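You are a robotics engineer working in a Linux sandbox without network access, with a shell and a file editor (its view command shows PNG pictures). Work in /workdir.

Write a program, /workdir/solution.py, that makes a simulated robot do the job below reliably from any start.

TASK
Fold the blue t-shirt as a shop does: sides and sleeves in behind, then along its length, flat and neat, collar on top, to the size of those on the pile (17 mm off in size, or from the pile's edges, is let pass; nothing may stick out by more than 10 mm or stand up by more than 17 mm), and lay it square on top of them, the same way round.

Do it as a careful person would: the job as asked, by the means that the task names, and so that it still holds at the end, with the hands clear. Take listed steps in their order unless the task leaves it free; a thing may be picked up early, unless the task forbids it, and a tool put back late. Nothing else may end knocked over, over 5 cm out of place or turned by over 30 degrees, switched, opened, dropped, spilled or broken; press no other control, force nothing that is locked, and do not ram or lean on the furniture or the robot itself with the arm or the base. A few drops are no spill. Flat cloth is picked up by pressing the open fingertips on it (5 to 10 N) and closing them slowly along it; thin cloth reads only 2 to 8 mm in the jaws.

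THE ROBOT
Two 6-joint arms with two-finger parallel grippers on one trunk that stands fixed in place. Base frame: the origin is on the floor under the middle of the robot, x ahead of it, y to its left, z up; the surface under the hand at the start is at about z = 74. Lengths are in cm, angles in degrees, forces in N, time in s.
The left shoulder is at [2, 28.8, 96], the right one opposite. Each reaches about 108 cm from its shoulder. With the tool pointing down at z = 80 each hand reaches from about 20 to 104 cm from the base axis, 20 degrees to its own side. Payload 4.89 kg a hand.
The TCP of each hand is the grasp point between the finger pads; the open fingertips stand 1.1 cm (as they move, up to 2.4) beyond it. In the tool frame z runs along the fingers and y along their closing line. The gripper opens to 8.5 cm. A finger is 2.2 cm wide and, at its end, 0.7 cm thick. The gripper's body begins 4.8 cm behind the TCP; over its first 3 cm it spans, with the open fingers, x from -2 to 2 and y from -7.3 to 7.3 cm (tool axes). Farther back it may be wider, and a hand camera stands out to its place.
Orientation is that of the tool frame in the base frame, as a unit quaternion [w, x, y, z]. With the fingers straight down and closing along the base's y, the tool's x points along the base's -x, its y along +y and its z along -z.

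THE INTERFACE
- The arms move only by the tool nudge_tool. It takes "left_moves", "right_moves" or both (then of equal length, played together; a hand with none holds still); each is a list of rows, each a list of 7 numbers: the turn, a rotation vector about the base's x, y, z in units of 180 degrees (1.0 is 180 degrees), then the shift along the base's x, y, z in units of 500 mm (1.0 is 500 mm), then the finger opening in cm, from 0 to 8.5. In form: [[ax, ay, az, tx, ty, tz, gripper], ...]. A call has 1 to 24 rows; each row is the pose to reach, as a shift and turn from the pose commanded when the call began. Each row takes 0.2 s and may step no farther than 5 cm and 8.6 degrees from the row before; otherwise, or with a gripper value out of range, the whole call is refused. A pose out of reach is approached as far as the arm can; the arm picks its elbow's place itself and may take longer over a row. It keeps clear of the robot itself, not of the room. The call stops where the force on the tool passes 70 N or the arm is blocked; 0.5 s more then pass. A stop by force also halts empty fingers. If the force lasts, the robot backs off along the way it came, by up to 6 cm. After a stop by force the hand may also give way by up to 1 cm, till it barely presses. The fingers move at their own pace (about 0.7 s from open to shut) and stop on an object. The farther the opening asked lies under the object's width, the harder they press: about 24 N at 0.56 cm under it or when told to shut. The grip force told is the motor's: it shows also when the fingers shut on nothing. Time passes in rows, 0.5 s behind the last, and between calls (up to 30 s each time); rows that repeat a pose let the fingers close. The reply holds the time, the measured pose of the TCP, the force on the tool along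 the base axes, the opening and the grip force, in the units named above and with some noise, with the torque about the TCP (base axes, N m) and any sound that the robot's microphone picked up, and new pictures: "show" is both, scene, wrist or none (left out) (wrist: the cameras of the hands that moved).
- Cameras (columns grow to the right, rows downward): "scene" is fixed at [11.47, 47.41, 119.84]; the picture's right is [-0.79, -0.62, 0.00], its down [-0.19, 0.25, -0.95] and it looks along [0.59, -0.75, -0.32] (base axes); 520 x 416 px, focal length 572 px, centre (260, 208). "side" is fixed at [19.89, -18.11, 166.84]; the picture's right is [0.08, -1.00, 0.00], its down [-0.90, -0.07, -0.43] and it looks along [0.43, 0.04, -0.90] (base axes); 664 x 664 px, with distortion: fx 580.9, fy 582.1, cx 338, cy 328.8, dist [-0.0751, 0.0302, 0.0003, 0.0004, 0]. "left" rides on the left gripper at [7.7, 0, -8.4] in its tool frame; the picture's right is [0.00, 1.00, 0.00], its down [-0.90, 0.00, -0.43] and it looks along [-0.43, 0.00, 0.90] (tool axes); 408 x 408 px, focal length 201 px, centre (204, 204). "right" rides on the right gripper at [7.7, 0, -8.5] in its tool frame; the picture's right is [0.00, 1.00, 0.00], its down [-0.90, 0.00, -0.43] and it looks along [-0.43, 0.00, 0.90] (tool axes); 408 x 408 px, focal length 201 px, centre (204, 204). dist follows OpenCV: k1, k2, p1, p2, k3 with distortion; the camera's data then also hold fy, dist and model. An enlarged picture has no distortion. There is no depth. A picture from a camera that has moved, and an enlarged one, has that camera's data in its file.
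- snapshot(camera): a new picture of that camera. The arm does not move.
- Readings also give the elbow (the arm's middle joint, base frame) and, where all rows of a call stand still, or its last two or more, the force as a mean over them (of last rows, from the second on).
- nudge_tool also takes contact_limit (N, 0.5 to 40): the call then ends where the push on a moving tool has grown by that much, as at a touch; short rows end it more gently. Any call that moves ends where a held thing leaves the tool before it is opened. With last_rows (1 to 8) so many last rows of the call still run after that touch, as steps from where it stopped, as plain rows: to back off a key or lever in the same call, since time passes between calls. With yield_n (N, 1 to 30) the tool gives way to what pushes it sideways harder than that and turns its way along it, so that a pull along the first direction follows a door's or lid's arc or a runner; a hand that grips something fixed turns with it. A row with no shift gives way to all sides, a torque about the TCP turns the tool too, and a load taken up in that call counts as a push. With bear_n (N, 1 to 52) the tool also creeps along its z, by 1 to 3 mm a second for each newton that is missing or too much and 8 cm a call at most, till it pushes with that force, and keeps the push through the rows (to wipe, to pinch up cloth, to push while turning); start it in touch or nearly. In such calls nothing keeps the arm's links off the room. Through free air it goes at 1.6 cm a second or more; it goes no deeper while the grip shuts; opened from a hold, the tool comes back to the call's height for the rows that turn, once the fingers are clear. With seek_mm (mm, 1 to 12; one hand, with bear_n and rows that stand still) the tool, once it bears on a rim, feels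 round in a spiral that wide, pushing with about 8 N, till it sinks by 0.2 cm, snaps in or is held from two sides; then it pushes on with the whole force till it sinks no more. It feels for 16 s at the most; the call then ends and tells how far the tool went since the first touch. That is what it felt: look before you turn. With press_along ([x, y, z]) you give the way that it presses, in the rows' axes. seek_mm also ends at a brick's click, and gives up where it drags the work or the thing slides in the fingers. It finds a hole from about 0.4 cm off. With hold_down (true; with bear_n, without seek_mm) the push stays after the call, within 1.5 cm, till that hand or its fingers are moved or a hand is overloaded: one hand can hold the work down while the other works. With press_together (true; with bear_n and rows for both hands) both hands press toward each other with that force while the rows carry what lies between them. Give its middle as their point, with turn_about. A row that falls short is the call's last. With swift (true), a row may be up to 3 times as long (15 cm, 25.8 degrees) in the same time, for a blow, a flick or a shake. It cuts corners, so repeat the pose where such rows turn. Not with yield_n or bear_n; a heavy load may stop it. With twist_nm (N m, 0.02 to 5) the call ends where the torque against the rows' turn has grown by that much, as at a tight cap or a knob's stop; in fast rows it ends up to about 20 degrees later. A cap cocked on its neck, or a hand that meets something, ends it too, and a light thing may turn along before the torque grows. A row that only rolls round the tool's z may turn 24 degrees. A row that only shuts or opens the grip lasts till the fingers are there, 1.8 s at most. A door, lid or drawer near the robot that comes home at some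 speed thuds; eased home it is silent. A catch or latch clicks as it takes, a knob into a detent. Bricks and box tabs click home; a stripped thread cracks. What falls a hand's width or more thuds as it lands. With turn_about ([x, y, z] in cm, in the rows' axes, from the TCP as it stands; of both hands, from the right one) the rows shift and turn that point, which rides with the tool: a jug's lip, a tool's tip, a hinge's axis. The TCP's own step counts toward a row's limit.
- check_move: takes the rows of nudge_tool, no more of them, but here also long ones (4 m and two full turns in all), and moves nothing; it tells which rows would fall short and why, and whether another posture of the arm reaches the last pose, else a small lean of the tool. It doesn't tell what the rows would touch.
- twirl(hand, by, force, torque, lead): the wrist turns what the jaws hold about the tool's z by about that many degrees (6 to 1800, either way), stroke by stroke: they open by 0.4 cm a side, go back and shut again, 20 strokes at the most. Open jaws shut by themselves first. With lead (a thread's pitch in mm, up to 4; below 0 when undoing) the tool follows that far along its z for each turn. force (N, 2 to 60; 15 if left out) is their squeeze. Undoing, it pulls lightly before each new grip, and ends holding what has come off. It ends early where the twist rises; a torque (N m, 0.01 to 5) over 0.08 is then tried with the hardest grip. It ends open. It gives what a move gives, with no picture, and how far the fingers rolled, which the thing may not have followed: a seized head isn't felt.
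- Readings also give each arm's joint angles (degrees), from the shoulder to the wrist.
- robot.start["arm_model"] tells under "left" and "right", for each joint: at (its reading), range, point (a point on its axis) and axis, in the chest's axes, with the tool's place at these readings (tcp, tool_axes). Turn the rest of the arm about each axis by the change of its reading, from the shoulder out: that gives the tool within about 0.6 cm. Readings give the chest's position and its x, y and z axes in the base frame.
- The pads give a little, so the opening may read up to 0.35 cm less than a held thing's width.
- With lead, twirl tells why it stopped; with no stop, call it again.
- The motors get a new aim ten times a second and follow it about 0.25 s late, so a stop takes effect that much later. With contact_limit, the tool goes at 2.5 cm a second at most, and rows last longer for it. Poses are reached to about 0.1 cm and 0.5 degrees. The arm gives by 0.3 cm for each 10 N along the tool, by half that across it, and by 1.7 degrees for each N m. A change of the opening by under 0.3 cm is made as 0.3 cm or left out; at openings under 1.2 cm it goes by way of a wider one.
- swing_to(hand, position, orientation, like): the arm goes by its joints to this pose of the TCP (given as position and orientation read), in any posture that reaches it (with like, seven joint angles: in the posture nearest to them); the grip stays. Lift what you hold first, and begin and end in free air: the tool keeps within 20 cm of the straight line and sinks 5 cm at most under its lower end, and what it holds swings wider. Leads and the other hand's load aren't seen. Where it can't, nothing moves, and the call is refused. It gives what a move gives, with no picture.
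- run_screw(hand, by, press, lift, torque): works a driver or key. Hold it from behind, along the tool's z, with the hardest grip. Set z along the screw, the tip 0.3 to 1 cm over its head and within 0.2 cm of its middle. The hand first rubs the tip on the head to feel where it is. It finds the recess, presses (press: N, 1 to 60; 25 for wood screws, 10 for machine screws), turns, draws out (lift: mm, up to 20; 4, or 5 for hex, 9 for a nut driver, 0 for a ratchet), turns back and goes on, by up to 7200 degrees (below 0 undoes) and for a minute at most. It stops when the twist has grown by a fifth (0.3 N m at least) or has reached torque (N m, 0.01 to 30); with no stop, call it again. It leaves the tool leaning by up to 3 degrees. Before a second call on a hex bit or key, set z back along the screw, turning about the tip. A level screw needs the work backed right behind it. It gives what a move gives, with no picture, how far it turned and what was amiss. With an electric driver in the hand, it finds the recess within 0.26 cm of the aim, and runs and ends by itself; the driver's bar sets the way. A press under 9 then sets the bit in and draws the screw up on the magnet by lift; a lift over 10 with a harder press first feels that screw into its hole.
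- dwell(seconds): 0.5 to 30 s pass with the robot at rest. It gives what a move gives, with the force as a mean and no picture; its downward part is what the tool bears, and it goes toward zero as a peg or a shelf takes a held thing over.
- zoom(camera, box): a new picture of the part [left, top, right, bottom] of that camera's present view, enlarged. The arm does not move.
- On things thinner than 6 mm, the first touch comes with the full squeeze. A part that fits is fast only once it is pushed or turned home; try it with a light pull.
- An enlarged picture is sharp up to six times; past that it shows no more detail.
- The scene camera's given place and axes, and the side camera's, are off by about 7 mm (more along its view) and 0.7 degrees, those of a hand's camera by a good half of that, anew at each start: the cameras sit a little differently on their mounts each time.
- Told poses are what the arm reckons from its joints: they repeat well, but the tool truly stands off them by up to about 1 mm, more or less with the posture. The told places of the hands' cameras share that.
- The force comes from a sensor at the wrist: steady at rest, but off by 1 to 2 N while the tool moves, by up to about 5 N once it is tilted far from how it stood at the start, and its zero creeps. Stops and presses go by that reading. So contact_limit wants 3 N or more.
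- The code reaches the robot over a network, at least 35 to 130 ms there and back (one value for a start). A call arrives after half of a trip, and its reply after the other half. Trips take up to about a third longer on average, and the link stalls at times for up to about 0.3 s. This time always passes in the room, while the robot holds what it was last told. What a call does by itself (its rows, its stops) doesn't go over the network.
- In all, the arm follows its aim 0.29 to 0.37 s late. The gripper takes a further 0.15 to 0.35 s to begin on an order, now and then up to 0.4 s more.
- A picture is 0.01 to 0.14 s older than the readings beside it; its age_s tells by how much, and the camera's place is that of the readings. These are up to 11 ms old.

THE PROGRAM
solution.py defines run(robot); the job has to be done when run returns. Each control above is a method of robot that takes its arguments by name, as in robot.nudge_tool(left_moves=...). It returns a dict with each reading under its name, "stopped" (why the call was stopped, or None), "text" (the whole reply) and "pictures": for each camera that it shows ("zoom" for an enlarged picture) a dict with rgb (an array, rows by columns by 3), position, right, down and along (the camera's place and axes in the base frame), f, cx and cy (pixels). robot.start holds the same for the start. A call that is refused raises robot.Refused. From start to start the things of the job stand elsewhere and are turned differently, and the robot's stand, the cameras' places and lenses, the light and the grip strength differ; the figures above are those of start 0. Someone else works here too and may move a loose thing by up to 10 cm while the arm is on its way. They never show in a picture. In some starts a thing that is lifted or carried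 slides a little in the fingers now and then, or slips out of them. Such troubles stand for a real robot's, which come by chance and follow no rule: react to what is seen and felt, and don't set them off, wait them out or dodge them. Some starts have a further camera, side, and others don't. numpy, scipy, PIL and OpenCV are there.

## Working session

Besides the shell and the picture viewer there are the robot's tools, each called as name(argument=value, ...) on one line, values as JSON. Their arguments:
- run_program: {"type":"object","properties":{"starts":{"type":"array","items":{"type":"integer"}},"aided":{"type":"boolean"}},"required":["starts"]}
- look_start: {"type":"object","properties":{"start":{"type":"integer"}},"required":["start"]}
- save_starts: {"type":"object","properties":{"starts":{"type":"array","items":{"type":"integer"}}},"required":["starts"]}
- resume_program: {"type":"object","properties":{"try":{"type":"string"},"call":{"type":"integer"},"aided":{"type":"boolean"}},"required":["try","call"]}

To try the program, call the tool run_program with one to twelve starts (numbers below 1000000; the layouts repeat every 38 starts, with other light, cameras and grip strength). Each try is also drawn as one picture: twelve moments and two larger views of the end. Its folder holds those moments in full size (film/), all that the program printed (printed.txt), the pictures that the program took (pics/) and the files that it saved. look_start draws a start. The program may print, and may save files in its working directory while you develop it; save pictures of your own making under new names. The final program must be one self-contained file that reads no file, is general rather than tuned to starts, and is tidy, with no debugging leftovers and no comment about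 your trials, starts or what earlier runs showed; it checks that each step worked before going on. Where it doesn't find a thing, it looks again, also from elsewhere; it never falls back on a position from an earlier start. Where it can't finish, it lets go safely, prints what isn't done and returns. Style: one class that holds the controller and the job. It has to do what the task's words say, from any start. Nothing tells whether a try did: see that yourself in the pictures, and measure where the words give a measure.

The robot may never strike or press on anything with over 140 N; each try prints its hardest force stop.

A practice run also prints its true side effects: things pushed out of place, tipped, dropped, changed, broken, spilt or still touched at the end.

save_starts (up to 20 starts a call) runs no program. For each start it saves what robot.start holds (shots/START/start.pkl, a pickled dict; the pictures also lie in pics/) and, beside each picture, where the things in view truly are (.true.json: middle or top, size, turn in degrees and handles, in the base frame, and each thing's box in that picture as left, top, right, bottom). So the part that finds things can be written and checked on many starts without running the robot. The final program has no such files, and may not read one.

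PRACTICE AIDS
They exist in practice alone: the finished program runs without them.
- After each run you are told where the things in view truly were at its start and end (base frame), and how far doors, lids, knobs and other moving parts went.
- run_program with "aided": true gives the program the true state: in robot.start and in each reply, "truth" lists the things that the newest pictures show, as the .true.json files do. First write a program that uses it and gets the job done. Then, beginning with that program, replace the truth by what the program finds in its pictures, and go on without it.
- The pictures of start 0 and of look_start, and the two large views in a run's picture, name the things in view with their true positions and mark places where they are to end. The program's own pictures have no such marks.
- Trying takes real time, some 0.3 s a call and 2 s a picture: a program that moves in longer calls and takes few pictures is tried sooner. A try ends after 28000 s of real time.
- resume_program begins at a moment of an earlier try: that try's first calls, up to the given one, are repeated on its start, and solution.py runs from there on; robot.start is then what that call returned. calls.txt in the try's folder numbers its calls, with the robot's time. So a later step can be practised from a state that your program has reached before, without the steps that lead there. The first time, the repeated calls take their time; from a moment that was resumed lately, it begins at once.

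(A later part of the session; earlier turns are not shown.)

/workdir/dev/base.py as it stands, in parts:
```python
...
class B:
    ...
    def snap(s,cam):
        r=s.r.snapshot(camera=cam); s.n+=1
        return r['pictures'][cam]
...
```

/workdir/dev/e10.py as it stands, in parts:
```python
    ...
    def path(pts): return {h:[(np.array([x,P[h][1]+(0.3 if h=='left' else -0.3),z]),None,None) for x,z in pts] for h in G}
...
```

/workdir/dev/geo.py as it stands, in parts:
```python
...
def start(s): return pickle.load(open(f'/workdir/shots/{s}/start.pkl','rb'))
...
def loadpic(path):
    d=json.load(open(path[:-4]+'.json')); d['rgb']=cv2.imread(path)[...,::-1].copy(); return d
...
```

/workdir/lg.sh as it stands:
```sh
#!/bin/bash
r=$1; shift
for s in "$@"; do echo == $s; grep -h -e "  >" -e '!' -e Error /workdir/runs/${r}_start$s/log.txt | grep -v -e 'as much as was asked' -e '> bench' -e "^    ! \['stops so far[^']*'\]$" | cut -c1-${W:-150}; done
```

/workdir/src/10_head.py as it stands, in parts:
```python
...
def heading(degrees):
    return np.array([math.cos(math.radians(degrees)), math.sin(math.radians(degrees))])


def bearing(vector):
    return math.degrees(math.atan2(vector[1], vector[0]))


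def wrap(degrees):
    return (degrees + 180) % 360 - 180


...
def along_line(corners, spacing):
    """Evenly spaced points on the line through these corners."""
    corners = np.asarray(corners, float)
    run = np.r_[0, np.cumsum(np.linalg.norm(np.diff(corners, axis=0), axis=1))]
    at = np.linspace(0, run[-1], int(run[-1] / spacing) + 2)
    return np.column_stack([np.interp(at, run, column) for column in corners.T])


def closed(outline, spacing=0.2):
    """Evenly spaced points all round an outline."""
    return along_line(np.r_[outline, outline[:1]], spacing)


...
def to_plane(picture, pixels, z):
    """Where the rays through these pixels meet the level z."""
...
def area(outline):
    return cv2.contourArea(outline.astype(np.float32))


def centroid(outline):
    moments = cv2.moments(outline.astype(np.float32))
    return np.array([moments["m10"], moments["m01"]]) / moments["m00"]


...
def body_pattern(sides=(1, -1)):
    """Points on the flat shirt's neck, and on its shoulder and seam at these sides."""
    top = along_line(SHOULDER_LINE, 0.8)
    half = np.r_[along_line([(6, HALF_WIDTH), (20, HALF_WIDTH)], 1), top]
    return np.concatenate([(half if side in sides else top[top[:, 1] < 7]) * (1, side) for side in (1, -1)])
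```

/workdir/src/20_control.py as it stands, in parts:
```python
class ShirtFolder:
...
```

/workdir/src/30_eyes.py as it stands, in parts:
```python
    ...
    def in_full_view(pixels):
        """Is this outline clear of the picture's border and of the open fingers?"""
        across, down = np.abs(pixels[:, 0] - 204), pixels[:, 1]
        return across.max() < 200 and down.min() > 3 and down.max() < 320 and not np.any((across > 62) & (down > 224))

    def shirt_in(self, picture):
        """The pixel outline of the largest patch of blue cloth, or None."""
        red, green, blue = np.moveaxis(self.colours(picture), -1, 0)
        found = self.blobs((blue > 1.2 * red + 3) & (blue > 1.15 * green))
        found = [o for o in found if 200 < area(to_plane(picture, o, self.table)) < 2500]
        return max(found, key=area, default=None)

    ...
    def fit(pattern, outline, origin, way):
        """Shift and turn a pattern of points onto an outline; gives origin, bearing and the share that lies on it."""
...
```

```bash
cd /workdir; cat dev/x5.py dev/hooks.py dev/layouts.py dev/t14.py; cat dev/mock.py
```

```text
class Dev(ShirtFolder):
    sweep=(1.5,2); pile_lean=40; crease_opening=4.5
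    def lies_ready(s,o,f):
        r=super().lies_ready(o,f); u,v=s.local(o).T
        note('fit',r,*s.frame,f,area(o),u.min(),v[u>22].max(),v[u>22].min()); return r
    def profile(f,tag):
        m,way=f.pile[:2]; d=way-90
        f.travel({'left':dict(xy=m-20*heading(d),z=f.table+16,yaw=way-90,lean=64*heading(d),opening=OPEN),'right':dict(xy=(35,min(m[1]-8,-40)),z=f.table+34,yaw=0,lean=0,opening=OPEN)})
        f.move([{'left':dict(z=f.table+11.5)}]); f.robot.snapshot(camera='left'); note('profile',tag)
        f.move([{'left':dict(z=f.table+20)}])
    def pats(f):
        m,way=f.pile[:2]
        f.look(m,22)
        for a,b in ((2,0),(6,0),(-3,0),(-8,0),(-7,6),(0,6),(6,6),(6,-6),(0,-6),(-7,-6)):
            p=m+np.array([a,b])@axes(way)
            f.move([{'right':dict(xy=p,z=f.pile_top+6,yaw=way-90 if way>0 else way+90,opening=3,lean=(0,-20 if p[1]<f.right_wall+22 else 0))},{'right':dict(z=f.pile_top+2.5)}])
            f.move([{'right':dict(z=f.pile_top-0.3)}],0.5,contact_limit=10)
            f.move([{'right':dict(z=f.pile_top+6)}])
@guarded
def run(robot):
    f=Dev(Spy(robot)); s,L=layout(robot); k=ORDER.index(s) if s in ORDER else 0
    f.sweep=[(1.5,2),(4,0.5)][k%2]; f.pile_lean=[40,40,55,55][k%4]; f.crease_opening=[4.5,3.8][k//4%2]
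    note('variant',s,f.sweep,f.pile_lean,f.crease_opening)
    f.survey(); f.see_pile(); note('bench',f.front,f.back,f.left_end,f.right_wall,L['off'],'pile',*f.pile,f.pile_top,L['pile'],L['yaw']+90)
    o=f.spread()
    if o is None: return
    if not f.fold_side(o,1): return
    o,_=f.see_shirt(); *f.frame,match=f.fit(body_pattern([-1]),o,*f.frame); u,v=f.local(o).T
    note('side',*f.frame,match,[[round(g(v[abs(u-a)<1]),1) for a in (4,12,20,28,36)] for g in (min,max)])
    if not f.fold_side(o,-1): return
    o,box=f.see_box(180,0.8); note('strip',*box)
    if not f.fold_length(o,box): return
    f.see_pile(); o,box=f.see_box(180,1.3,28); note('package',*box,'pile',*f.pile)
    if not f.lay_on_pile(o,box): return
    o,box=f.see_box(f.pile[1],f.pile_top-f.table+1.3,28); note('final',(box[0]-f.pile[0])@axes(f.pile[1]).T,box[1]-f.pile[1],*box[2:])
    f.profile('a'); f.pats()
    o,box=f.see_box(f.pile[1],f.pile_top-f.table+1.3,28); note('final2',(box[0]-f.pile[0])@axes(f.pile[1]).T,box[1]-f.pile[1],*box[2:])
    f.profile('b')
ORDER=[0,9,13,3,30,32,2,37,16,15,17,26]


import time
LOG = open("log.txt", "w")
def say(*a): print(*a, file=LOG, flush=True)
def true_shirt(rep):
    L = [t for t in rep.get("truth") or [] if t["name"] == "blue t-shirt"]
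    return L[0] if L else None
class Spy:
    def __init__(s, robot):
        s.r = robot; s.start = robot.start; s.Refused = robot.Refused; s.n = 0
    def __getattr__(s, name):
        import sys
        def call(**kw):
            rep = getattr(s.r, name)(**kw); s.n += 1
            f = sys._getframe(1); names = []
            while f and f.f_code.co_name != "run":
                if f.f_code.co_name not in ("send", "move"): names.append(f.f_code.co_name)
                f = f.f_back
            line = f"[{s.n}] {name[:4]} {'<'.join(names[:2])} t={rep.get('time', 0):.0f}"
            for h in HANDS:
                if h + "_moves" in kw and name == "nudge_tool":
                    line += f" |{h[0]} {np.round(rep[h + '_position'], 1).tolist()} F{np.linalg.norm(rep[h + '_contact_force']):.0f} w{rep[h + '_grip_width']} g{rep[h + '_grasp_force']:.0f}"
            say(line)
            x = [l for l in rep["text"].split("\n") if l and not l.startswith(("left_", "right_", "chest", "time", "left joints", "right joints"))]
            if x and name == "nudge_tool": say("    !", x)
            t = true_shirt(rep)
            if t and name != "nudge_tool": say("    T", t["own_corners"], t["neck"], t["top_z"], t["lies_open"])
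            return rep
        return call
def rnd(x):
    if isinstance(x,(str,bool,np.bool_)) or x is None: return x
    if isinstance(x,dict): return {k:rnd(v) for k,v in x.items()}
    try: return np.round(np.asarray(x,float),2).tolist()
    except Exception: return [rnd(v) for v in x]
def note(*a): say('  >',*[rnd(x) for x in a])
def guarded(fn):
    def run(robot):
        import traceback
        try: fn(robot)
        except Exception as e:
            say(traceback.format_exc()); print('EXC',repr(e)[:150])
    return run
LAY={0: {'heap': [57.9, -10.0], 'off': [0.0, 0.0], 'pile': [52.7, -51.0], 'yaw': -62.0}, 1: {'heap': [58.3, 5.5], 'off': [-10.0, 15.0], 'pile': [45.3, -35.0], 'yaw': -62.0}, 2: {'heap': [49.7, -1.8], 'off': [-15.0, 10.0], 'pile': [54.2, -45.6], 'yaw': -88.0}, 3: {'heap': [51.6, -2.3], 'off': [-10.0, 15.0], 'pile': [60.1, -28.1], 'yaw': -75.0}, 4: {'heap': [62.0, -0.9], 'off': [0.0, 10.0], 'pile': [68.4, -33.5], 'yaw': -67.0}, 5: {'heap': [65.4, 5.4], 'off': [0.0, 15.0], 'pile': [56.5, -28.9], 'yaw': -57.0}, 6: {'heap': [48.7, -19.6], 'off': [-15.0, -5.0], 'pile': [39.2, -47.7], 'yaw': -94.0}, 7: {'heap': [60.7, 3.8], 'off': [-5.0, 15.0], 'pile': [59.3, -25.7], 'yaw': -93.0}, 8: {'heap': [53.1, 9.3], 'off': [-10.0, 15.0], 'pile': [44.8, -30.7], 'yaw': -116.0}, 9: {'heap': [78.4, -12.8], 'off': [15.0, 5.0], 'pile': [74.0, -38.9], 'yaw': -73.0}, 10: {'heap': [72.5, -12.2], 'off': [5.0, 5.0], 'pile': [68.7, -34.6], 'yaw': -77.0}, 11: {'heap': [54.3, -4.7], 'off': [-10.0, 5.0], 'pile': [48.8, -45.7], 'yaw': -75.0}, 12: {'heap': [55.1, 1.4], 'off': [-10.0, 10.0], 'pile': [52.2, -37.1], 'yaw': -56.0}, 13: {'heap': [57.0, 1.3], 'off': [0.0, 10.0], 'pile': [67.6, -42.6], 'yaw': -59.0}, 14: {'heap': [59.8, -10.4], 'off': [0.0, 0.0], 'pile': [51.8, -51.2],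 'yaw': -111.0}, 15: {'heap': [46.3, -2.1], 'off': [-15.0, 15.0], 'pile': [37.2, -33.1], 'yaw': -69.0}, 16: {'heap': [39.0, -0.3], 'off': [-15.0, 10.0], 'pile': [53.5, -40.9], 'yaw': -118.0}, 17: {'heap': [54.4, 1.3], 'off': [-10.0, 10.0], 'pile': [45.5, -46.1], 'yaw': -104.0}, 18: {'heap': [73.0, 2.4], 'off': [10.0, 10.0], 'pile': [69.1, -28.7], 'yaw': -119.0}, 19: {'heap': [59.5, 5.4], 'off': [-5.0, 15.0], 'pile': [44.9, -25.0], 'yaw': -81.0}, 20: {'heap': [55.6, -7.6], 'off': [-10.0, 10.0], 'pile': [47.4, -38.4], 'yaw': -101.0}, 21: {'heap': [65.0, -35.5], 'off': [5.0, -25.0], 'pile': [58.1, -71.7], 'yaw': -114.0}, 22: {'heap': [59.1, 0.0], 'off': [-5.0, 15.0], 'pile': [50.8, -35.8], 'yaw': -115.0}, 23: {'heap': [75.7, -2.8], 'off': [15.0, 15.0], 'pile': [78.0, -35.7], 'yaw': -112.0}, 24: {'heap': [67.9, 7.1], 'off': [0.0, 15.0], 'pile': [61.6, -30.9], 'yaw': -119.0}, 25: {'heap': [48.2, 2.5], 'off': [-10.0, 15.0], 'pile': [47.2, -33.3], 'yaw': -69.0}, 26: {'heap': [71.4, -4.6], 'off': [5.0, 5.0], 'pile': [68.4, -38.9], 'yaw': -91.0}, 27: {'heap': [66.2, -15.7], 'off': [10.0, 0.0], 'pile': [67.7, -53.5], 'yaw': -58.0}, 28: {'heap': [71.8, -6.9], 'off': [10.0, 10.0], 'pile': [77.0, -39.2], 'yaw': -111.0}, 29: {'heap': [57.2, -6.5], 'off': [-5.0, 5.0], 'pile': [45.6, -44.4], 'yaw': -75.0}, 30: {'heap': [57.7, -11.0], 'off': [-10.0, 5.0], 'pile': [55.1, -45.8], 'yaw': -121.0}, 31: {'heap': [64.8, -7.1], 'off': [0.0, 10.0], 'pile': [64.8, -38.3], 'yaw': -83.0}, 32: {'heap': [48.9, -23.3], 'off': [-15.0, -5.0], 'pile': [46.4, -48.9], 'yaw': -89.0}, 33: {'heap': [55.3, 1.3], 'off': [-10.0, 10.0], 'pile': [52.5, -30.7], 'yaw': -72.0}, 34: {'heap': [64.2, -0.4], 'off': [0.0, 15.0], 'pile': [62.0, -27.6], 'yaw': -75.0}, 35: {'heap': [65.0, -8.0], 'off': [0.0, 10.0], 'pile': [56.3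, -36.0], 'yaw': -74.0}, 36: {'heap': [61.4, -6.9], 'off': [0.0, 10.0], 'pile': [52.8, -42.7], 'yaw': -68.0}, 37: {'heap': [76.6, 6.8], 'off': [15.0, 15.0], 'pile': [69.5, -39.7], 'yaw': -74.0}}
def layout(robot):
    t=[t for t in robot.start['truth'] if t['name']=='blue t-shirt'][0]
    s=min(LAY,key=lambda s:np.hypot(LAY[s]['heap'][0]-t['centre'][0],LAY[s]['heap'][1]-t['centre'][1]))
    return s,LAY[s]
def shirt(rep):
    return [t for t in rep['truth'] if t['name']=='blue t-shirt'][0]
import sys,re,glob,pickle; sys.path[:0]=['/workdir','/workdir/dev']
import os; os.chdir('/tmp')
from solution import *; from geo import *
from scipy.spatial.distance import cdist
class Rb: start=start(0)
f=ShirtFolder(Rb); D=[]
for s in (0,2): D+=pickle.load(open(f'/workdir/runs/022_start{s}/cm.pkl','rb'))
names=['upper','elbow','fore','w1','w2','hand','knuckle','cam']
def caps(hand,state):
    end,joint,centre=f.wrist(hand,state); inward=unit(joint-end); link=unit(centre-joint); fg=pointing(state[4:6])
    reach=min(np.linalg.norm(end),ARM_LENGTH); along=(reach**2+UPPER_ARM**2-FOREARM**2)/(2*reach)
    upward=unit((0,0,1)-unit(end)*unit(end)[2]); elbow=along*unit(end)+math.sqrt(max(0,UPPER_ARM**2-along**2))*upward
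    R=orientation(state[3],state[4:6]); tip=state[:3]-f.shoulder[hand]
    C=[(13.8*inward,elbow+13.8*inward,5),(elbow+14.7*inward,elbow+2.7*inward,5.5),(elbow+.7*inward,end+.7*inward,3.8),(end-1.3*inward,joint-.7*inward,4),
       (joint-2*link,centre,4),(centre-2*fg,centre+15*fg,4),(tip+R.apply((0,3.5,-8.5)),tip+R.apply((0,-3.5,-8.5)),2.2),(tip+R.apply((4,0,-13)),tip+R.apply((8,0,-11)),2.5)]
    P=np.linspace([c[0] for c in C],[c[1] for c in C],20).transpose(1,0,2)+f.shoulder[hand]
    return P.reshape(-1,3),np.repeat([c[2] for c in C],20)
def gaps(S):
    (a,ra),(b,rb)=[caps(h,S[h]) for h in HANDS]
    return (cdist(a,b)-ra[:,None]-rb).reshape(8,20,8,20).min(axis=(1,3))
if __name__=='__main__':
  rows=[]
  for k,c,t in D:
    S={h:np.r_[c[h][0],c[h][1],c[h][2],1] for h in HANDS}
    if 'body' in t: continue
    g=gaps(S); g2=g[:7,:7]; i=np.unravel_index(g2.argmin(),g2.shape)
    m=re.findall(r"other arm; short by ([\d.]+)",t)
    rows.append((g2.min(),'other arm' in t,k,names[i[0]],names[i[1]],m,round(g.min(),1)))
  for b in np.arange(-3,8,.5):
    R=[r for r in rows if b<=r[0]<b+.5]; print(b,sum(r[1] for r in R),len(R))
  print([(round(r[0],1),)+r[2:] for r in sorted(rows,key=lambda r:-r[0]) if r[1]][:25])
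  print([(round(r[0],1),)+r[2:] for r in sorted(rows,key=lambda r:r[0]) if not r[1]][:15])
"""Offline smoke test: python dev/mock.py start [stage-list]; a paper model of the shirt."""
import sys,os,copy,math; sys.path[:0]=['/workdir','/workdir/dev']; os.chdir('/tmp')
import numpy as np, cv2, solution as S
from scipy.spatial.transform import Rotation as R
from geo import start,truth,save
HALF=[(0,0),(0,15.2),(25.7,15.2),(23,19),(30,21.5),(37,15),(40.5,9.5),(43.5,4.5),(42.7,0)]
def full(h): h=np.array(h,float); return np.r_[h,(h*(1,-1))[::-1][1:-1]]
SH={'flat':full(HALF),'rough':full([(0,0),(0,12),(20,13),(36,8),(38,0)]),
    'strip':full([(0,0),(0,9),(40.5,9),(43.5,4.5),(42.7,0)]),'pack':full([(21,0),(21,9),(40.5,9),(43.5,4.5),(42.7,0)])}
class Mock:
    class Refused(Exception): pass
    def __init__(s,n,script):
        s.start=start(n); s.L=S.LAY[n%38]; s.start['truth']=list(truth(n).values()); s.script=list(script)
        s.rep={k:copy.deepcopy(v) for k,v in s.start.items() if k not in('pictures',)}
        s.rep.update(stopped=None,text='')
        s.poly=np.array(s.L['heap'])+np.array([(13,0),(5,8),(-7,8),(-13,0),(-6,-8),(7,-8)])@S.axes(125); s.face=False
        s.held={}; s.track=[]; s.log=[]; s.level=74.3
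    def pose(s,h):
        w,x,y,z=s.rep[h+'_orientation']; return np.array(s.rep[h+'_position'],float),R.from_quat([x,y,z,w])
    def nudge_tool(s,left_moves=None,right_moves=None,**o):
        ms={h:m for h,m in(('left',left_moves),('right',right_moves)) if m}
        assert len({len(m) for m in ms.values()})==1 and 1<=len(next(iter(ms.values())))<=24
        released=False; paths={}
        for h,m in ms.items():
            p,q=s.pose(h); lp,lq=p,q; paths[h]=[]
            for r in m:
                assert 0<=r[6]<=8.5 and all(type(v) is float for v in r),r
                np_,nq=p+50*np.array(r[3:6]),R.from_rotvec(np.pi*np.array(r[:3]))*q
                assert np.linalg.norm(np_-lp)<=5 and (nq*lq.inv()).magnitude()<=math.radians(8.6)
                lp,lq=np_,nq; paths[h].append((lp,lq))
            x,y,z,w=lq.as_quat(); s.rep[h+'_position']=lp.tolist(); s.rep[h+'_orientation']=[w,x,y,z]
            g=m[-1][6]; s.rep[h+'_grip_width']=max(g,0.3)
            if g==0 and h not in s.held: s.held[h]=lp
            if g>0 and h in s.held: released=True
        if 'contact_limit' in o and len(s.held)==1:
            p=s.rep['right_position']
            if p[2]<80.6: p[2]=80.6; s.rep['stopped']='touch'
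        else: s.rep['stopped']=None
        s.log.append(paths)
        if s.held and not released: s.track.append({h:s.pose(h)[0] for h in s.held})
        if released:
            if s.script and len(s.held)==2: s.script.pop(0)(s)
            s.held={}; s.track=[]
        s.rep['time']+=0.2*len(m)+0.5
        return copy.deepcopy(s.rep)
    def snapshot(s,camera):
        p,q=s.pose(camera); P=dict(position=p+q.apply([7.7,0,-8.4]),right=q.apply([0,1,0]),down=q.apply([-.903,0,-.43]),along=q.apply([-.43,0,.903]),f=201,cx=204,cy=204)
        im=np.full((408,408,3),110,np.uint8); off=np.array(s.L['off'])
        def fill(poly,z,c):
            poly=S.along_line(np.r_[poly,poly[:1]],1); pts=np.c_[poly,np.full(len(poly),z)]
            pts=pts[(pts-P['position'])@P['along']>3]
            if len(pts)>2: cv2.fillPoly(im,[np.round(S.to_pixels(P,pts)*8).astype(np.int32)],c,shift=3)
        fill(off+np.array([(33,-75),(95,-75),(95,80),(33,80)]),74,(170,130,85))
        fill(off+np.array([(57,24),(67,24),(67,34),(57,34)]),74,(150,30,30))
        A=S.axes(s.L['yaw']+90)
        fill(s.L['pile']+np.array([(11,9),(11,-9),(-11,-9),(-11,9)])@A,77.1,(170,135,45))
        fill(s.L['pile']+np.array([(7,3),(7,-3),(6.3,-3),(6.3,3)])@A,78,(140,110,36))
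        fill(s.poly,s.level,(45,80,130))
        if s.face: fill(S.centroid(s.poly)+np.array([(2,2),(2,-2),(-2,-2),(-2,2)]),s.level,(220,220,220))
        P['rgb']=im; return dict(pictures={camera:P},text='',stopped=None)
    def dwell(s,seconds): return copy.deepcopy(s.rep)
def lay(kind,by,face):
    def go(s):
        a,b=[np.mean([p[:2] for p in t.values()],0) for t in (s.track[-2],s.track[-1])]
        way=round(S.bearing(b-a)/90)*90; s.face=face
        s.poly=b+(SH[kind]-((40,0) if by=='top' else (1,0)))@S.axes(way if by=='top' else way+180); s.frame=(b+S.heading(way),way+180)
    return go
def keep(kind):
    def go(s): s.poly=s.frame[0]+(SH[kind] if isinstance(kind,str) else kind)@S.axes(s.frame[1])
    return go
def onpile(s):
    s.poly=s.L['pile']+(SH['pack']-(32.25,0))@S.axes(s.L['yaw']+90); s.level=79.3; s.face=True
h=np.array(HALF,float); ONE=np.r_[h,[(43.5,-4.5),(40.5,-9),(0,-9)]]
SCRIPT=[lay('rough','top',False),lay('flat','hem',False),keep(ONE*(1,-1)),keep('strip'),keep('pack'),onpile]
if __name__=='__main__':
    for n in map(int,sys.argv[1:]):
        m=Mock(n,SCRIPT); S.run(m); print(n,'time',round(m.rep['time']),'left',len(m.script))
```

```bash
cd /workdir; ls runs | tail -30; ls runs/023_start75; cat runs/023_start75/printed.txt | head -30; W=220 ./lg.sh 023 75 70 38; cat dev/seq.py dev/seq2.py dev/geo.py
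```

```text
020_start2
020_start21
020_start23
020_start30
020_start32
020_start9
021_start0
021_start13
021_start16
021_start2
021_start3
021_start30
021_start32
021_start37
021_start7
021_start9
022_start0
022_start2
023_start38
023_start40
023_start41
023_start47
023_start51
023_start53
023_start54
023_start55
023_start64
023_start68
023_start70
023_start75
calls.txt
film
film.png
log.txt
pics
printed.txt
solution.py
== 75
  > variant 37.0 [4.0, 0.5] 55.0 3.8
  > fit False [97.1, 7.89] 169.12 False 324.81 10.93 13.69 -6.81
  > fit False [99.93, 9.23] -175.97 False 999.47 9.57 21.98 -16.41
  > fit True [90.76, 0.09] -177.81 False 1302.89 2.01 21.26 -23.55
  > side [91.09, -0.76] -178.49 0.98 [[-15.0, -15.3, -15.8, -21.9, -20.8], [7.6, 8.3, 8.6, 8.7, 9.1]]
    ! ['left hand out of reach, approached as far as the arm can: row 5 (row 5: the arm would meet the other arm; short by 2.0 cm and 0.0 degrees)']
    ! ['left hand out of reach, approached as far as the arm can: row 1 (row 1: the arm would meet the other arm; short by 0.8 cm and 0.0 degrees)']
    ! ['left hand out of reach, approached as far as the arm can: row 2 (row 2: the arm would meet the other arm; short by 3.2 cm and 0.0 degrees)']
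  > strip [68.77, -0.59] 183.0 43.97 18.71
  > package [59.05, -1.12] 183.0 21.85 18.85 pile [69.71, -39.71] 16.5 22.29 18.66
  > final [0.05, -0.77] 0.5 21.42 21.17
  > profile a
  > final2 [0.15, -0.89] 3.0 21.97 21.0
  > profile b
== 70
  > variant 32.0 [4.0, 0.5] 40.0 3.8
  > fit False [66.24, -14.43] -166.74 False 326.17 9.96 12.91 -7.86
  > fit False [69.55, 0.1] -175.22 False 978.92 10.44 20.91 -16.59
  > fit True [69.69, -5.6] -179.24 False 1382.12 0.57 23.65 -22.2
  > side [70.24, -6.45] -179.42 1.0 [[-15.0, -15.3, -15.8, -21.3, -20.2], [8.8, 9.0, 8.9, 8.8, 8.9]]
  > strip [48.29, -6.19] 181.0 43.26 18.4
  > package [38.36, -6.23] 179.5 21.51 18.36 pile [45.82, -49.06] 1.5 22.44 18.59
    ! ['left hand out of reach, approached as far as the arm can: row 10 (row 10: the arm would meet the other arm; short by 2.0 cm and 1.0 degrees)']
== 38
  > variant 0.0 [1.5, 2.0] 40.0 4.5
  > fit False [75.93, -3.45] -176.34 False 333.89 9.67 12.55 -4.53
  > fit False [83.04, 7.38] -175.47 False 1040.91 9.1 23.7 -16.78
  > fit True [83.95, 0.72] -179.49 False 1398.72 0.92 24.22 -23.0
  > side [84.69, 0.42] -179.17 0.99 [[-15.1, -15.3, -15.7, -21.7, -21.2], [8.4, 8.4, 8.6, 8.6, 8.7]]
  > strip [62.74, 1.28] 180.5 43.58 19.09
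  > package [52.98, 1.11] 183.0 22.23 19.46 pile [52.43, -50.65] 29.5 22.88 19.07
    ! ['left hand out of reach, approached as far as the arm can: row 12 (row 12: the arm would meet the other arm; short by 2.0 cm and 1.0 degrees)', 'right hand out of reach, approached as far as the arm can: row 12 (r
# seq.py run first_call px starts... : top views of the shirt after each step
import sys,re,glob; sys.path[:0]=['/workdir','/workdir/dev']
import os; os.chdir('/tmp')
import numpy as np, cv2
from geo import *
import importlib.util
src=''.join(open(f).read() for f in sorted(glob.glob('/workdir/src/*.py'))); S={}; exec(src,S)
f=S['ShirtFolder'].__new__(S['ShirtFolder']); f.table=74.
run,first,px=sys.argv[1],int(sys.argv[2]),int(sys.argv[3]); H=float(os.environ.get('H',30)); rows=[]
for s in sys.argv[4:]:
    d=f'/workdir/runs/{run}_start{s}'; row=[]
    for p in sorted(glob.glob(d+'/pics/*.png')):
        n=int(os.path.basename(p)[:3])
        if n<first or 'side' in p or 'scene' in p or 'zoom' in p: continue
        P=loadpic(p); o=f.shirt_in(P)
        if o is None or not f.in_full_view(o): continue
        o=S['to_plane'](P,o,74.5); c=(o.min(0)+o.max(0))/2; res=2*H/px
        im=ortho(P,c[0]-H,c[0]+H,c[1]-H,c[1]+H,74.5,res)[:px,:px].astype(np.float32)
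        g=190/np.percentile(im[...,2],97); im=np.clip(im*g,0,255).astype(np.uint8)
        im=grid(im,c[0]-H,c[0]+H,c[1]-H,c[1]+H,res) if os.environ.get('G') else im.copy()
        cv2.putText(im,f'{s}:{n}',(3,px-5),0,0.5,(255,0,0),1,cv2.LINE_AA); row.append(im)
    rows.append(row[-int(os.environ.get('N',99)):])
if os.environ.get('C'):
    allr=sum(rows,[]); C=int(os.environ['C']); rows=[allr[i:i+C] for i in range(0,len(allr),C)]
W=max(map(len,rows)); save('/workdir/out/a.png',np.vstack([np.hstack(r+[np.zeros((px,px,3),np.uint8)]*(W-len(r))) for r in rows]))
# seq2.py run px start:first:last ... : top views with the true corners marked
import sys,re,glob; sys.path[:0]=['/workdir','/workdir/dev']
import os; os.chdir('/tmp')
import numpy as np, cv2
from geo import *
src=''.join(open(f).read() for f in sorted(glob.glob('/workdir/src/*.py'))); S={}; exec(src,S)
f=S['ShirtFolder'].__new__(S['ShirtFolder']); f.table=74.
run,px=sys.argv[1],int(sys.argv[2]); H=float(os.environ.get('H',28)); ims=[]
for a in sys.argv[3:]:
    s,lo,hi=a.split(':'); d=f'/workdir/runs/{run}_start{s}'
    T=open(d+'/log.txt').read()
    snaps=re.findall(r"\[\d+\] snap[^\n]*\n(?:    T (\[\[.*?\]\]) (\[.*?\]) (\S+))?",T)
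    pics=[p for p in sorted(glob.glob(d+'/pics/*.png')) if not os.path.basename(p).startswith('000')]
    for p,t in zip(pics,snaps):
        n=int(os.path.basename(p)[:3])
        if not int(lo)<=n<=int(hi) or 'side' in p or 'scene' in p or 'zoom' in p: continue
        P=loadpic(p); o=f.shirt_in(P)
        if o is None or not f.in_full_view(o): continue
        o=S['to_plane'](P,o,74.5); c=(o.min(0)+o.max(0))/2; res=2*H/px
        im=ortho(P,c[0]-H,c[0]+H,c[1]-H,c[1]+H,74.5,res)[:px,:px].astype(np.float32)
        b=np.median(im[px//2-30:px//2+30,px//2-30:px//2+30,2]); im=np.clip(im*170/b,0,255).astype(np.uint8).copy()
        if t[0]:
            for k,q in enumerate(eval(t[0])+[eval(t[1])]): cv2.circle(im,(int((c[1]+H-q[1])/res),int((c[0]+H-q[0])/res)),3,(255,0,0) if k<2 else (0,255,0),-1)
        cv2.putText(im,f'{s}:{n} {t[2]}',(3,px-5),0,0.5,(255,0,0),1,cv2.LINE_AA); ims.append(im)
C=int(os.environ.get('C',4)); rows=[ims[i:i+C] for i in range(0,len(ims),C)]
save('/workdir/out/a.png',np.vstack([np.hstack(r+[np.zeros((px,px,3),np.uint8)]*(C-len(r))) for r in rows]))
import numpy as np, cv2, pickle, json, glob
def project(cam,P):
    P=np.asarray(P,float)-np.asarray(cam['position'])
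    z=P@np.asarray(cam['along']); x=P@np.asarray(cam['right'])/z; y=P@np.asarray(cam['down'])/z
    if cam.get('dist') is not None:
        k1,k2,p1,p2,k3=cam['dist']; r2=x*x+y*y; g=1+k1*r2+k2*r2**2+k3*r2**3
        x,y=x*g+2*p1*x*y+p2*(r2+2*x*x), y*g+p1*(r2+2*y*y)+2*p2*x*y
    u=cam['cx']+cam['f']*x; v=cam['cy']+cam.get('fy',cam['f'])*y
    u=np.where(z>0,u,-1e4)
    return np.stack([u,v],-1)
def ortho(cam,x0,x1,y0,y1,z=74,res=0.2):
    xs=np.arange(x1,x0,-res); ys=np.arange(y1,y0,-res)
    X,Y=np.meshgrid(xs,ys,indexing='ij')
    uv=project(cam,np.stack([X,Y,np.full_like(X,z)],-1)).astype(np.float32)-0.5
    return cv2.remap(cam['rgb'],uv[...,0],uv[...,1],cv2.INTER_LINEAR)
def grid(im,x0,x1,y0,y1,res,step=10):
    im=im.copy(); ov=im.copy()
    for x in np.arange(np.ceil(x0/step)*step,x1,step):
        r=int((x1-x)/res); cv2.line(ov,(0,r),(im.shape[1],r),(255,255,255),1); cv2.putText(im,str(int(x)),(2,r-2),0,0.45,(255,255,0),1); cv2.putText(ov,str(int(x)),(2,r-2),0,0.45,(255,255,0),1)
    for y in np.arange(np.ceil(y0/step)*step,y1,step):
        c=int((y1-y)/res); cv2.line(ov,(c,0),(c,im.shape[0]),(255,255,255),1); cv2.putText(im,str(int(y)),(c+2,12),0,0.45,(255,255,0),1); cv2.putText(ov,str(int(y)),(c+2,12),0,0.45,(255,255,0),1)
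    return cv2.addWeighted(im,0.75,ov,0.25,0)
def start(s): return pickle.load(open(f'/workdir/shots/{s}/start.pkl','rb'))
def truth(s):
    things={}
    for f in glob.glob(f'/workdir/shots/{s}/pics/*.true.json'):
        for t in json.load(open(f))['things']: things[t['name']]=t
    return things
def loadpic(path):
    d=json.load(open(path[:-4]+'.json')); d['rgb']=cv2.imread(path)[...,::-1].copy(); return d
def save(path,im): cv2.imwrite(path,im[...,::-1])
```

```bash
cd /workdir; cat dev/t13.py dev/t16.py dev/t12.py; python - <<'E'
import json
print(open('/workdir/shots/0/pics/000_side.true.json').read()[:2500] if __import__('os').path.exists('/workdir/shots/0/pics/000_side.true.json') else __import__('os').listdir('/workdir/shots/0'))
E
```

```text
import sys,os,time; sys.path[:0]=['/workdir','/workdir/dev']; os.chdir('/tmp')
import numpy as np, solution as S
from geo import start
class Rb: start=start(0)
for n,L in S.LAY.items():
    f=S.Dev(Rb); f.pile_lean=float(sys.argv[1]); ox,oy=L['off']; f.right_wall=oy-75; f.pile_top=78.2; f.pile=(np.array(L['pile']),L['yaw']+90,22.7,18.7)
    y=np.clip(0,L['pile'][1]+13+24,oy); x=min(86,33+ox+48)-28
    f.state={h:np.r_[x,y+7.3*S.OUTWARD[h],104,-90*S.OUTWARD[h],0,0,0] for h in S.HANDS}
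    t=time.time(); r=f.eased(f.route(f.pile_steps(22.8,15),3.3)); t=time.time()-t
    st=np.array([f.strains(s) for s in r]); far=max(r,key=lambda s:s['left'][0])
    jump=max(np.linalg.norm(a[h][4:6]-b[h][4:6]) for a,b in zip(r,r[1:]) for h in S.HANDS)
    print(n,L['pile'],L['yaw']+90,'strain',st.max().round(1),st.max(0).argmax(),'far',far['left'][4:6].round(),far['right'][4:6].round(),'end',r[-1]['left'][4:6].round(),r[-1]['right'][4:6].round(),'jump',round(jump),round(t,1))
import sys,re,glob,os; sys.path[:0]=['/workdir','/workdir/dev']
import numpy as np
from geo import *
src=''.join(open(f).read() for f in sorted(glob.glob('/workdir/src/*.py'))); S={}; exec(src,S); globals().update(S)
f=ShirtFolder.__new__(ShirtFolder); f.table=74.
for run in sys.argv[1:]:
  for d in sorted(glob.glob(f'/workdir/runs/{run}_start*')):
    last=None
    for p in sorted(glob.glob(d+'/pics/*.png')):
        if int(os.path.basename(p)[:3])<25 or 'side' in p or 'scene' in p or 'zoom' in p: continue
        P=loadpic(p); o=f.shirt_in(P)
        if o is None or not f.in_full_view(o): continue
        o=closed(to_plane(P,o,74.5))
        if area(o)<1150: continue
        *f.frame,m=f.fit(body_pattern(),o,centroid(o)+(23,0),180); u,v=f.local(o).T
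        if m<.85 or (last is not None and np.linalg.norm(centroid(o)-last)<.5): continue
        last=centroid(o)
        ends=[u[abs(v-a)<1].min() for a in (-12,0,12)]; w=[np.ptp(v[abs(u-a)<.5]) for a in (5,12,20)]
        g=np.stack(np.meshgrid(np.arange(6,36,.3),np.arange(-12,12,.3),indexing='ij'),-1)
        im=np.log(f.sample(P,f.frame[0]+g@axes(f.frame[1]),74.5)[...,2]); e=cv2.GaussianBlur(im,(0,0),1.5)-cv2.GaussianBlur(im,(0,0),4)
        print(d[14:],os.path.basename(p)[:3],f'{m:.3f} A{area(o):.0f}',np.round(ends,1),np.round(w,1),np.round([v[u>22].max(),-v[u>22].min()],1),f'wr {1000*e.std():.0f} {1000*np.percentile(abs(e),99):.0f}')
# widths along strips and packages: t12.py run starts...
import sys,re,glob,os; sys.path[:0]=['/workdir','/workdir/dev']
import numpy as np
from geo import *
src=''.join(open(f).read() for f in sorted(glob.glob('/workdir/src/*.py'))); S={}; exec(src,S)
f=S['ShirtFolder'].__new__(S['ShirtFolder']); f.table=74.
for s in sys.argv[2:]:
    for p in sorted(glob.glob(f'/workdir/runs/{sys.argv[1]}_start{s}/pics/*.png')):
        if int(os.path.basename(p)[:3])<45 or 'side' in p or 'scene' in p or 'zoom' in p: continue
        P=loadpic(p); o=f.shirt_in(P)
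        if o is None or not f.in_full_view(o): continue
        o=S['to_plane'](P,o,74.8); m,w,l,wd=f.rectangle(o,180)
        if wd>21 or m[1]<-20: continue
        u,v=((S['along_line'](np.r_[o,o[:1]],.2)-m)@S['axes'](w).T).T
        print(s,os.path.basename(p)[:3],round(l,1),round(wd,1),[round(float(np.ptp(v[abs(u+l/2-a)<.5])),1) for a in np.linspace(2,l-5,6)])
{"time_s": 0.0, "things": [{"name": "blue t-shirt", "centre": [57.9, -10.0, 76.6], "corners": [[47.0, -5.7, 74.5], [51.1, -17.5, 77.1], [67.2, -19.8, 74.7], [62.0, 0.7, 74.8]], "top_z": 81.3, "own_corners": [[59.6, -10.8, 74.1], [56.6, -4.8, 74.1], [54.7, -1.1, 74.5], [64.0, -17.8, 74.1]], "lies_open": 0.24, "neck": [58.6, 1.5, 74.1], "box": [227, 307, 375, 417]}, {"name": "folded yellow t-shirt", "centre": [52.7, -51.0, 77.1], "size": [18.9, 22.9, 2.1], "yaw": -62.0, "tilt": 0, "foot_top_z": [76.1, 78.2], "box": [484, 331, 636, 477]}, {"name": "folded grey t-shirt", "centre": [53.4, -50.6, 75.0], "size": [18.9, 22.9, 2.1], "yaw": -64.0, "tilt": 0, "foot_top_z": [73.8, 76.2], "box": [477, 335, 547, 477]}, {"name": "worn drive wheel", "centre": [45.5, 25.0, 74.8], "size": [1.9, 1.9, 1.6], "yaw": -90.0, "tilt": 0, "foot_top_z": [74.0, 75.6], "box": [86, 403, 101, 416]}, {"name": "scrap tray", "centre": [62.5, 29.0, 75.1], "size": [10.0, 8.0, 2.2], "yaw": -94.0, "tilt": 0, "foot_top_z": [74.0, 76.2], "box": [60, 290, 129, 341]}, {"name": "new drive wheel", "centre": [49.5, 32.0, 74.8], "size": [1.9, 1.9, 1.6], "yaw": -90.0, "tilt": 0, "foot_top_z": [74.0, 75.6], "box": [52, 376, 68, 390]}]}
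```

```bash
cd /workdir; H=30 C=6 python dev/seq2.py 023 260 64:10:200 51:10:70 68:10:70 47:10:90; grep -n -B3 -A6 "70 N\|passes\|force" runs/023_start55/log.txt | head -40 | cut -c1-220
```

```text
14-    T [[56.3, 1.5, 74.1], [50.9, 5.3, 74.1], [47.4, 7.7, 74.5], [63.5, -2.7, 74.1]] [49.7, 11.8, 74.1] 81.3 0.24
15-[10] nudg follow<see_pile t=13 |l [45.3, -14.6, 108.4] F1 w8.53 g0 |r [45.2, -46.0, 86.4] F1 w0.0 g18
16-[11] nudg follow<see_pile t=17 |l [45.2, -14.4, 108.4] F2 w8.53 g0 |r [45.2, -45.9, 80.1] F6 w0.0 g18
17:    ! ['stops so far: 1, the hardest at 70 N', 'stopped in row 20 (right hand): the force on the tool passed its limit at 70 N (the readings are from after the stop); the commanded pose is now the measured one']
18-  > bench 23.48 84.48 34.77 -64.51 [-10.0, 10.0] pile [45.46, -46.05] -12.0 22.89 18.97 77.63 [45.5, -46.1] -14.0
19-[12] nudg follow<travel t=22 |l [50.0, 31.2, 108.5] F1 w8.53 g0 |r [55.4, 2.2, 117.4] F0 w8.48 g0
20:    ! ['stops so far: 1, the hardest at 70 N']
21-[13] snap look<find t=0
22-    T [[56.3, 1.5, 74.1], [50.9, 5.3, 74.1], [47.4, 7.7, 74.5], [63.5, -2.7, 74.1]] [49.7, 11.8, 74.1] 81.3 0.24
23-  > fit False [87.33, -5.23] 165.65 False 326.05 20.53 11.83 -8.98
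24-[14] nudg follow<travel t=26 |l [47.2, 10.6, 86.4] F0 w3.48 g0 |r [64.7, -2.1, 86.4] F1 w3.51 g0
25:    ! ['stops so far: 1, the hardest at 70 N']
26-[15] nudg follow<pinch t=27 |l [47.2, 10.7, 76.9] F2 w3.48 g0 |r [64.8, -2.2, 76.9] F1 w3.51 g0
27:    ! ['stops so far: 1, the hardest at 70 N']
28-[16] nudg pinch<relay t=31 |l [47.2, 10.6, 76.7] F8 w0.41 g23 |r [64.8, -2.2, 76.8] F7 w0.41 g25
29:    ! ['stops so far: 1, the hardest at 70 N']
30-[17] nudg follow<carry t=34 |l [46.6, 9.6, 100.2] F1 w0.41 g22 |r [64.1, -3.3, 100.1] F1 w0.41 g25
31:    ! ['stops so far: 1, the hardest at 70 N']
32-[18] nudg follow<carry t=36 |l [44.0, 11.5, 100.5] F3 w0.41 g23 |r [66.8, -5.1, 100.3] F3 w0.41 g25
33:    ! ['stops so far: 1, the hardest at 70 N', "stopped in row 8 (left hand): the force on the tool changed by as much as was asked; the commanded pose now lies on the row's line, as far along as the tool got"]
34-[19] nudg follow<carry t=40 |l [34.0, -21.0, 117.4] F1 w0.35 g23 |r [61.0, -21.1, 117.5] F1 w0.41 g25
35:    ! ['stops so far: 1, the hardest at 70 N']
36-[20] nudg follow<carry t=45 |l [34.0, 21.0, 77.8] F1 w0.35 g23 |r [61.0, 21.0, 77.9] F1 w0.41 g25
37:    ! ['stops so far: 1, the hardest at 70 N']
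38-[21] nudg follow<let_go t=46 |l [34.0, 21.1, 77.8] F1 w1.97 g0 |r [61.0, 21.0, 77.7] F1 w2.0 g0
39:    ! ['stops so far: 1, the hardest at 70 N']
40-[22] nudg follow<let_go t=48 |l [34.0, 23.6, 88.7] F0 w1.97 g0 |r [61.0, 23.6, 88.7] F1 w2.0 g0
41:    ! ['stops so far: 1, the hardest at 70 N']
42-[23] nudg follow<travel t=51 |l [47.5, 29.0, 108.5] F1 w8.53 g0 |r [47.9, -0.0, 117.4] F1 w8.53 g0
43:    ! ['stops so far: 1, the hardest at 70 N']
44-[24] snap look<find t=0
45-    T [[67.8, -5.8, 74.2], [40.2, -15.8, 74.2], [28.8, 2.5, 74.2], [61.4, 21.7, 74.1]] [37.1, 20.8, 74.2] 77.4 0.74
46-  > fit False [72.39, 8.85] -177.57 False 1063.71 5.81 22.99 -15.71
47-[25] nudg follow<travel t=54 |l [65.2, -5.0, 86.4] F1 w3.56 g0 |r [41.3, -13.8, 86.5] F0 w3.56 g0
48:    ! ['stops so far: 1, the hardest at 70 N']
49-[26] nudg follow<pinch t=55 |l [65.3, -5.0, 76.9] F1 w3.56 g0 |r [41.3, -13.8, 76.9] F1 w3.56 g0
50:    ! ['stops so far: 1, the hardest at 70 N']
51-[27] nudg pinch<relay t=62 |l [65.4, -5.1, 76.6] F7 w0.43 g7 |r [41.4, -13.8, 76.7] F7 w0.35 g25
52:    ! ['stops so far: 1, the hardest at 70 N']
53-[28] nudg follow<carry t=64 |l [62.6, 1.8, 100.2] F1 w0.43 g7 |r [38.7, -7.0, 100.2] F1 w0.35 g25
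```

View /workdir/out/a.png

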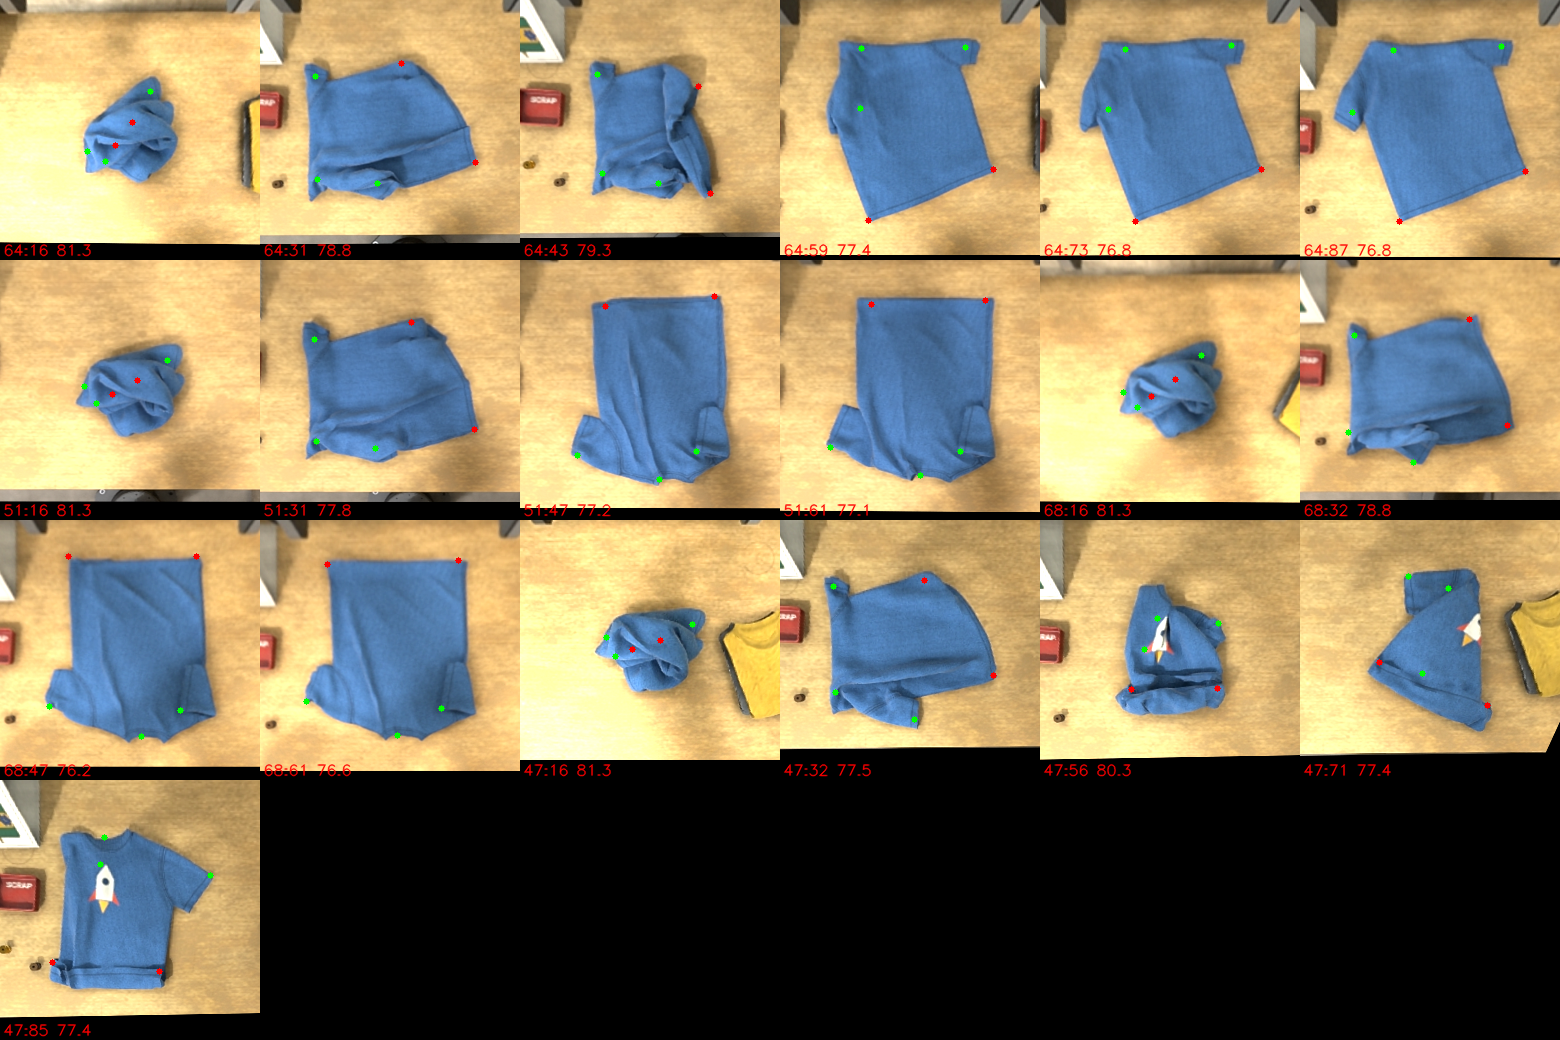

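```bash
cd /workdir; python - <<'E'
import sys; sys.path[:0]=['dev']
from geo import *
s=start(0); print(s['arm_model']['left']['range'], s['arm_model']['left']['at']); print(s['arm_model']['right']['range'])
E
cat > dev/t17.py <<'E'
# end recognition against truth
import sys,re,glob,os,time; sys.path[:0]=['/workdir','/workdir/dev']
import numpy as np
from geo import *
src=''.join(open(f).read() for f in sorted(glob.glob('/workdir/src/*.py'))); S={}; exec(src,S); globals().update(S)
f=ShirtFolder.__new__(ShirtFolder); f.table=74.
def cases(runs):
  for run in runs:
    for d in sorted(glob.glob(f'/workdir/runs/{run}_start*')):
        T=open(d+'/log.txt').read()
        snaps=re.findall(r"\[\d+\] snap[^\n]*\n(?:    T (\[\[.*?\]\]) (\[.*?\]) (\S+) (\S+))?",T)
        pics=[p for p in sorted(glob.glob(d+'/pics/*.png')) if not os.path.basename(p).startswith('000')]
        last=None
        for p,t in zip(pics,snaps):
            if not t[0]: continue
            P=loadpic(p); o=f.shirt_in(P)
            if o is None or not f.in_full_view(o): continue
            o=closed(to_plane(P,o,74.5))
            if last is not None and np.linalg.norm(centroid(o)-last)<.5: continue
            last=centroid(o)
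            yield d[14:]+':'+os.path.basename(p)[:3],o,np.array(eval(t[0])),np.array(eval(t[1])),P
if __name__=='__main__':
  pat=np.r_[body_pattern(),along_line([(0.7,-14),(0.7,14)],1.5)]
  for name,o,c,neck,P in cases(sys.argv[1:]):
    if area(o)<650: continue
    tw=bearing(neck[:2]-c[:2,:2].mean(0)); t=time.time()
    fits=[f.fit(pat,o,centroid(o)-23*heading(w),w) for w in range(0,360,30)]; t=time.time()-t
    b=max(fits,key=lambda r:r[2]); opp=max((r for r in fits if abs(wrap(r[1]-b[1]))>90),key=lambda r:r[2])
    print(name,f'A{area(o):.0f} m{b[2]:.2f} err{wrap(b[1]-tw):.0f} opp{opp[2]:.2f}')
E
python dev/t17.py 023 021 | column -c 200
```

```text
[[-170.0, 170.0], [-95.0, 112.0], [0.0, 0.0], [2.0, 164.0], [-66.0, 273.0], [-170.0, 170.0], [-175.0, 175.0]] [16.63, 7.55, 0.0, 89.36, 96.91, 89.99, 16.68]
[[-170.0, 170.0], [-95.0, 112.0], [0.0, 0.0], [2.0, 164.0], [-66.0, 273.0], [-170.0, 170.0], [-175.0, 175.0]]bash: column: command not found
Exception ignored on flushing sys.stdout:
BrokenPipeError: [Errno 32] Broken pipe
```

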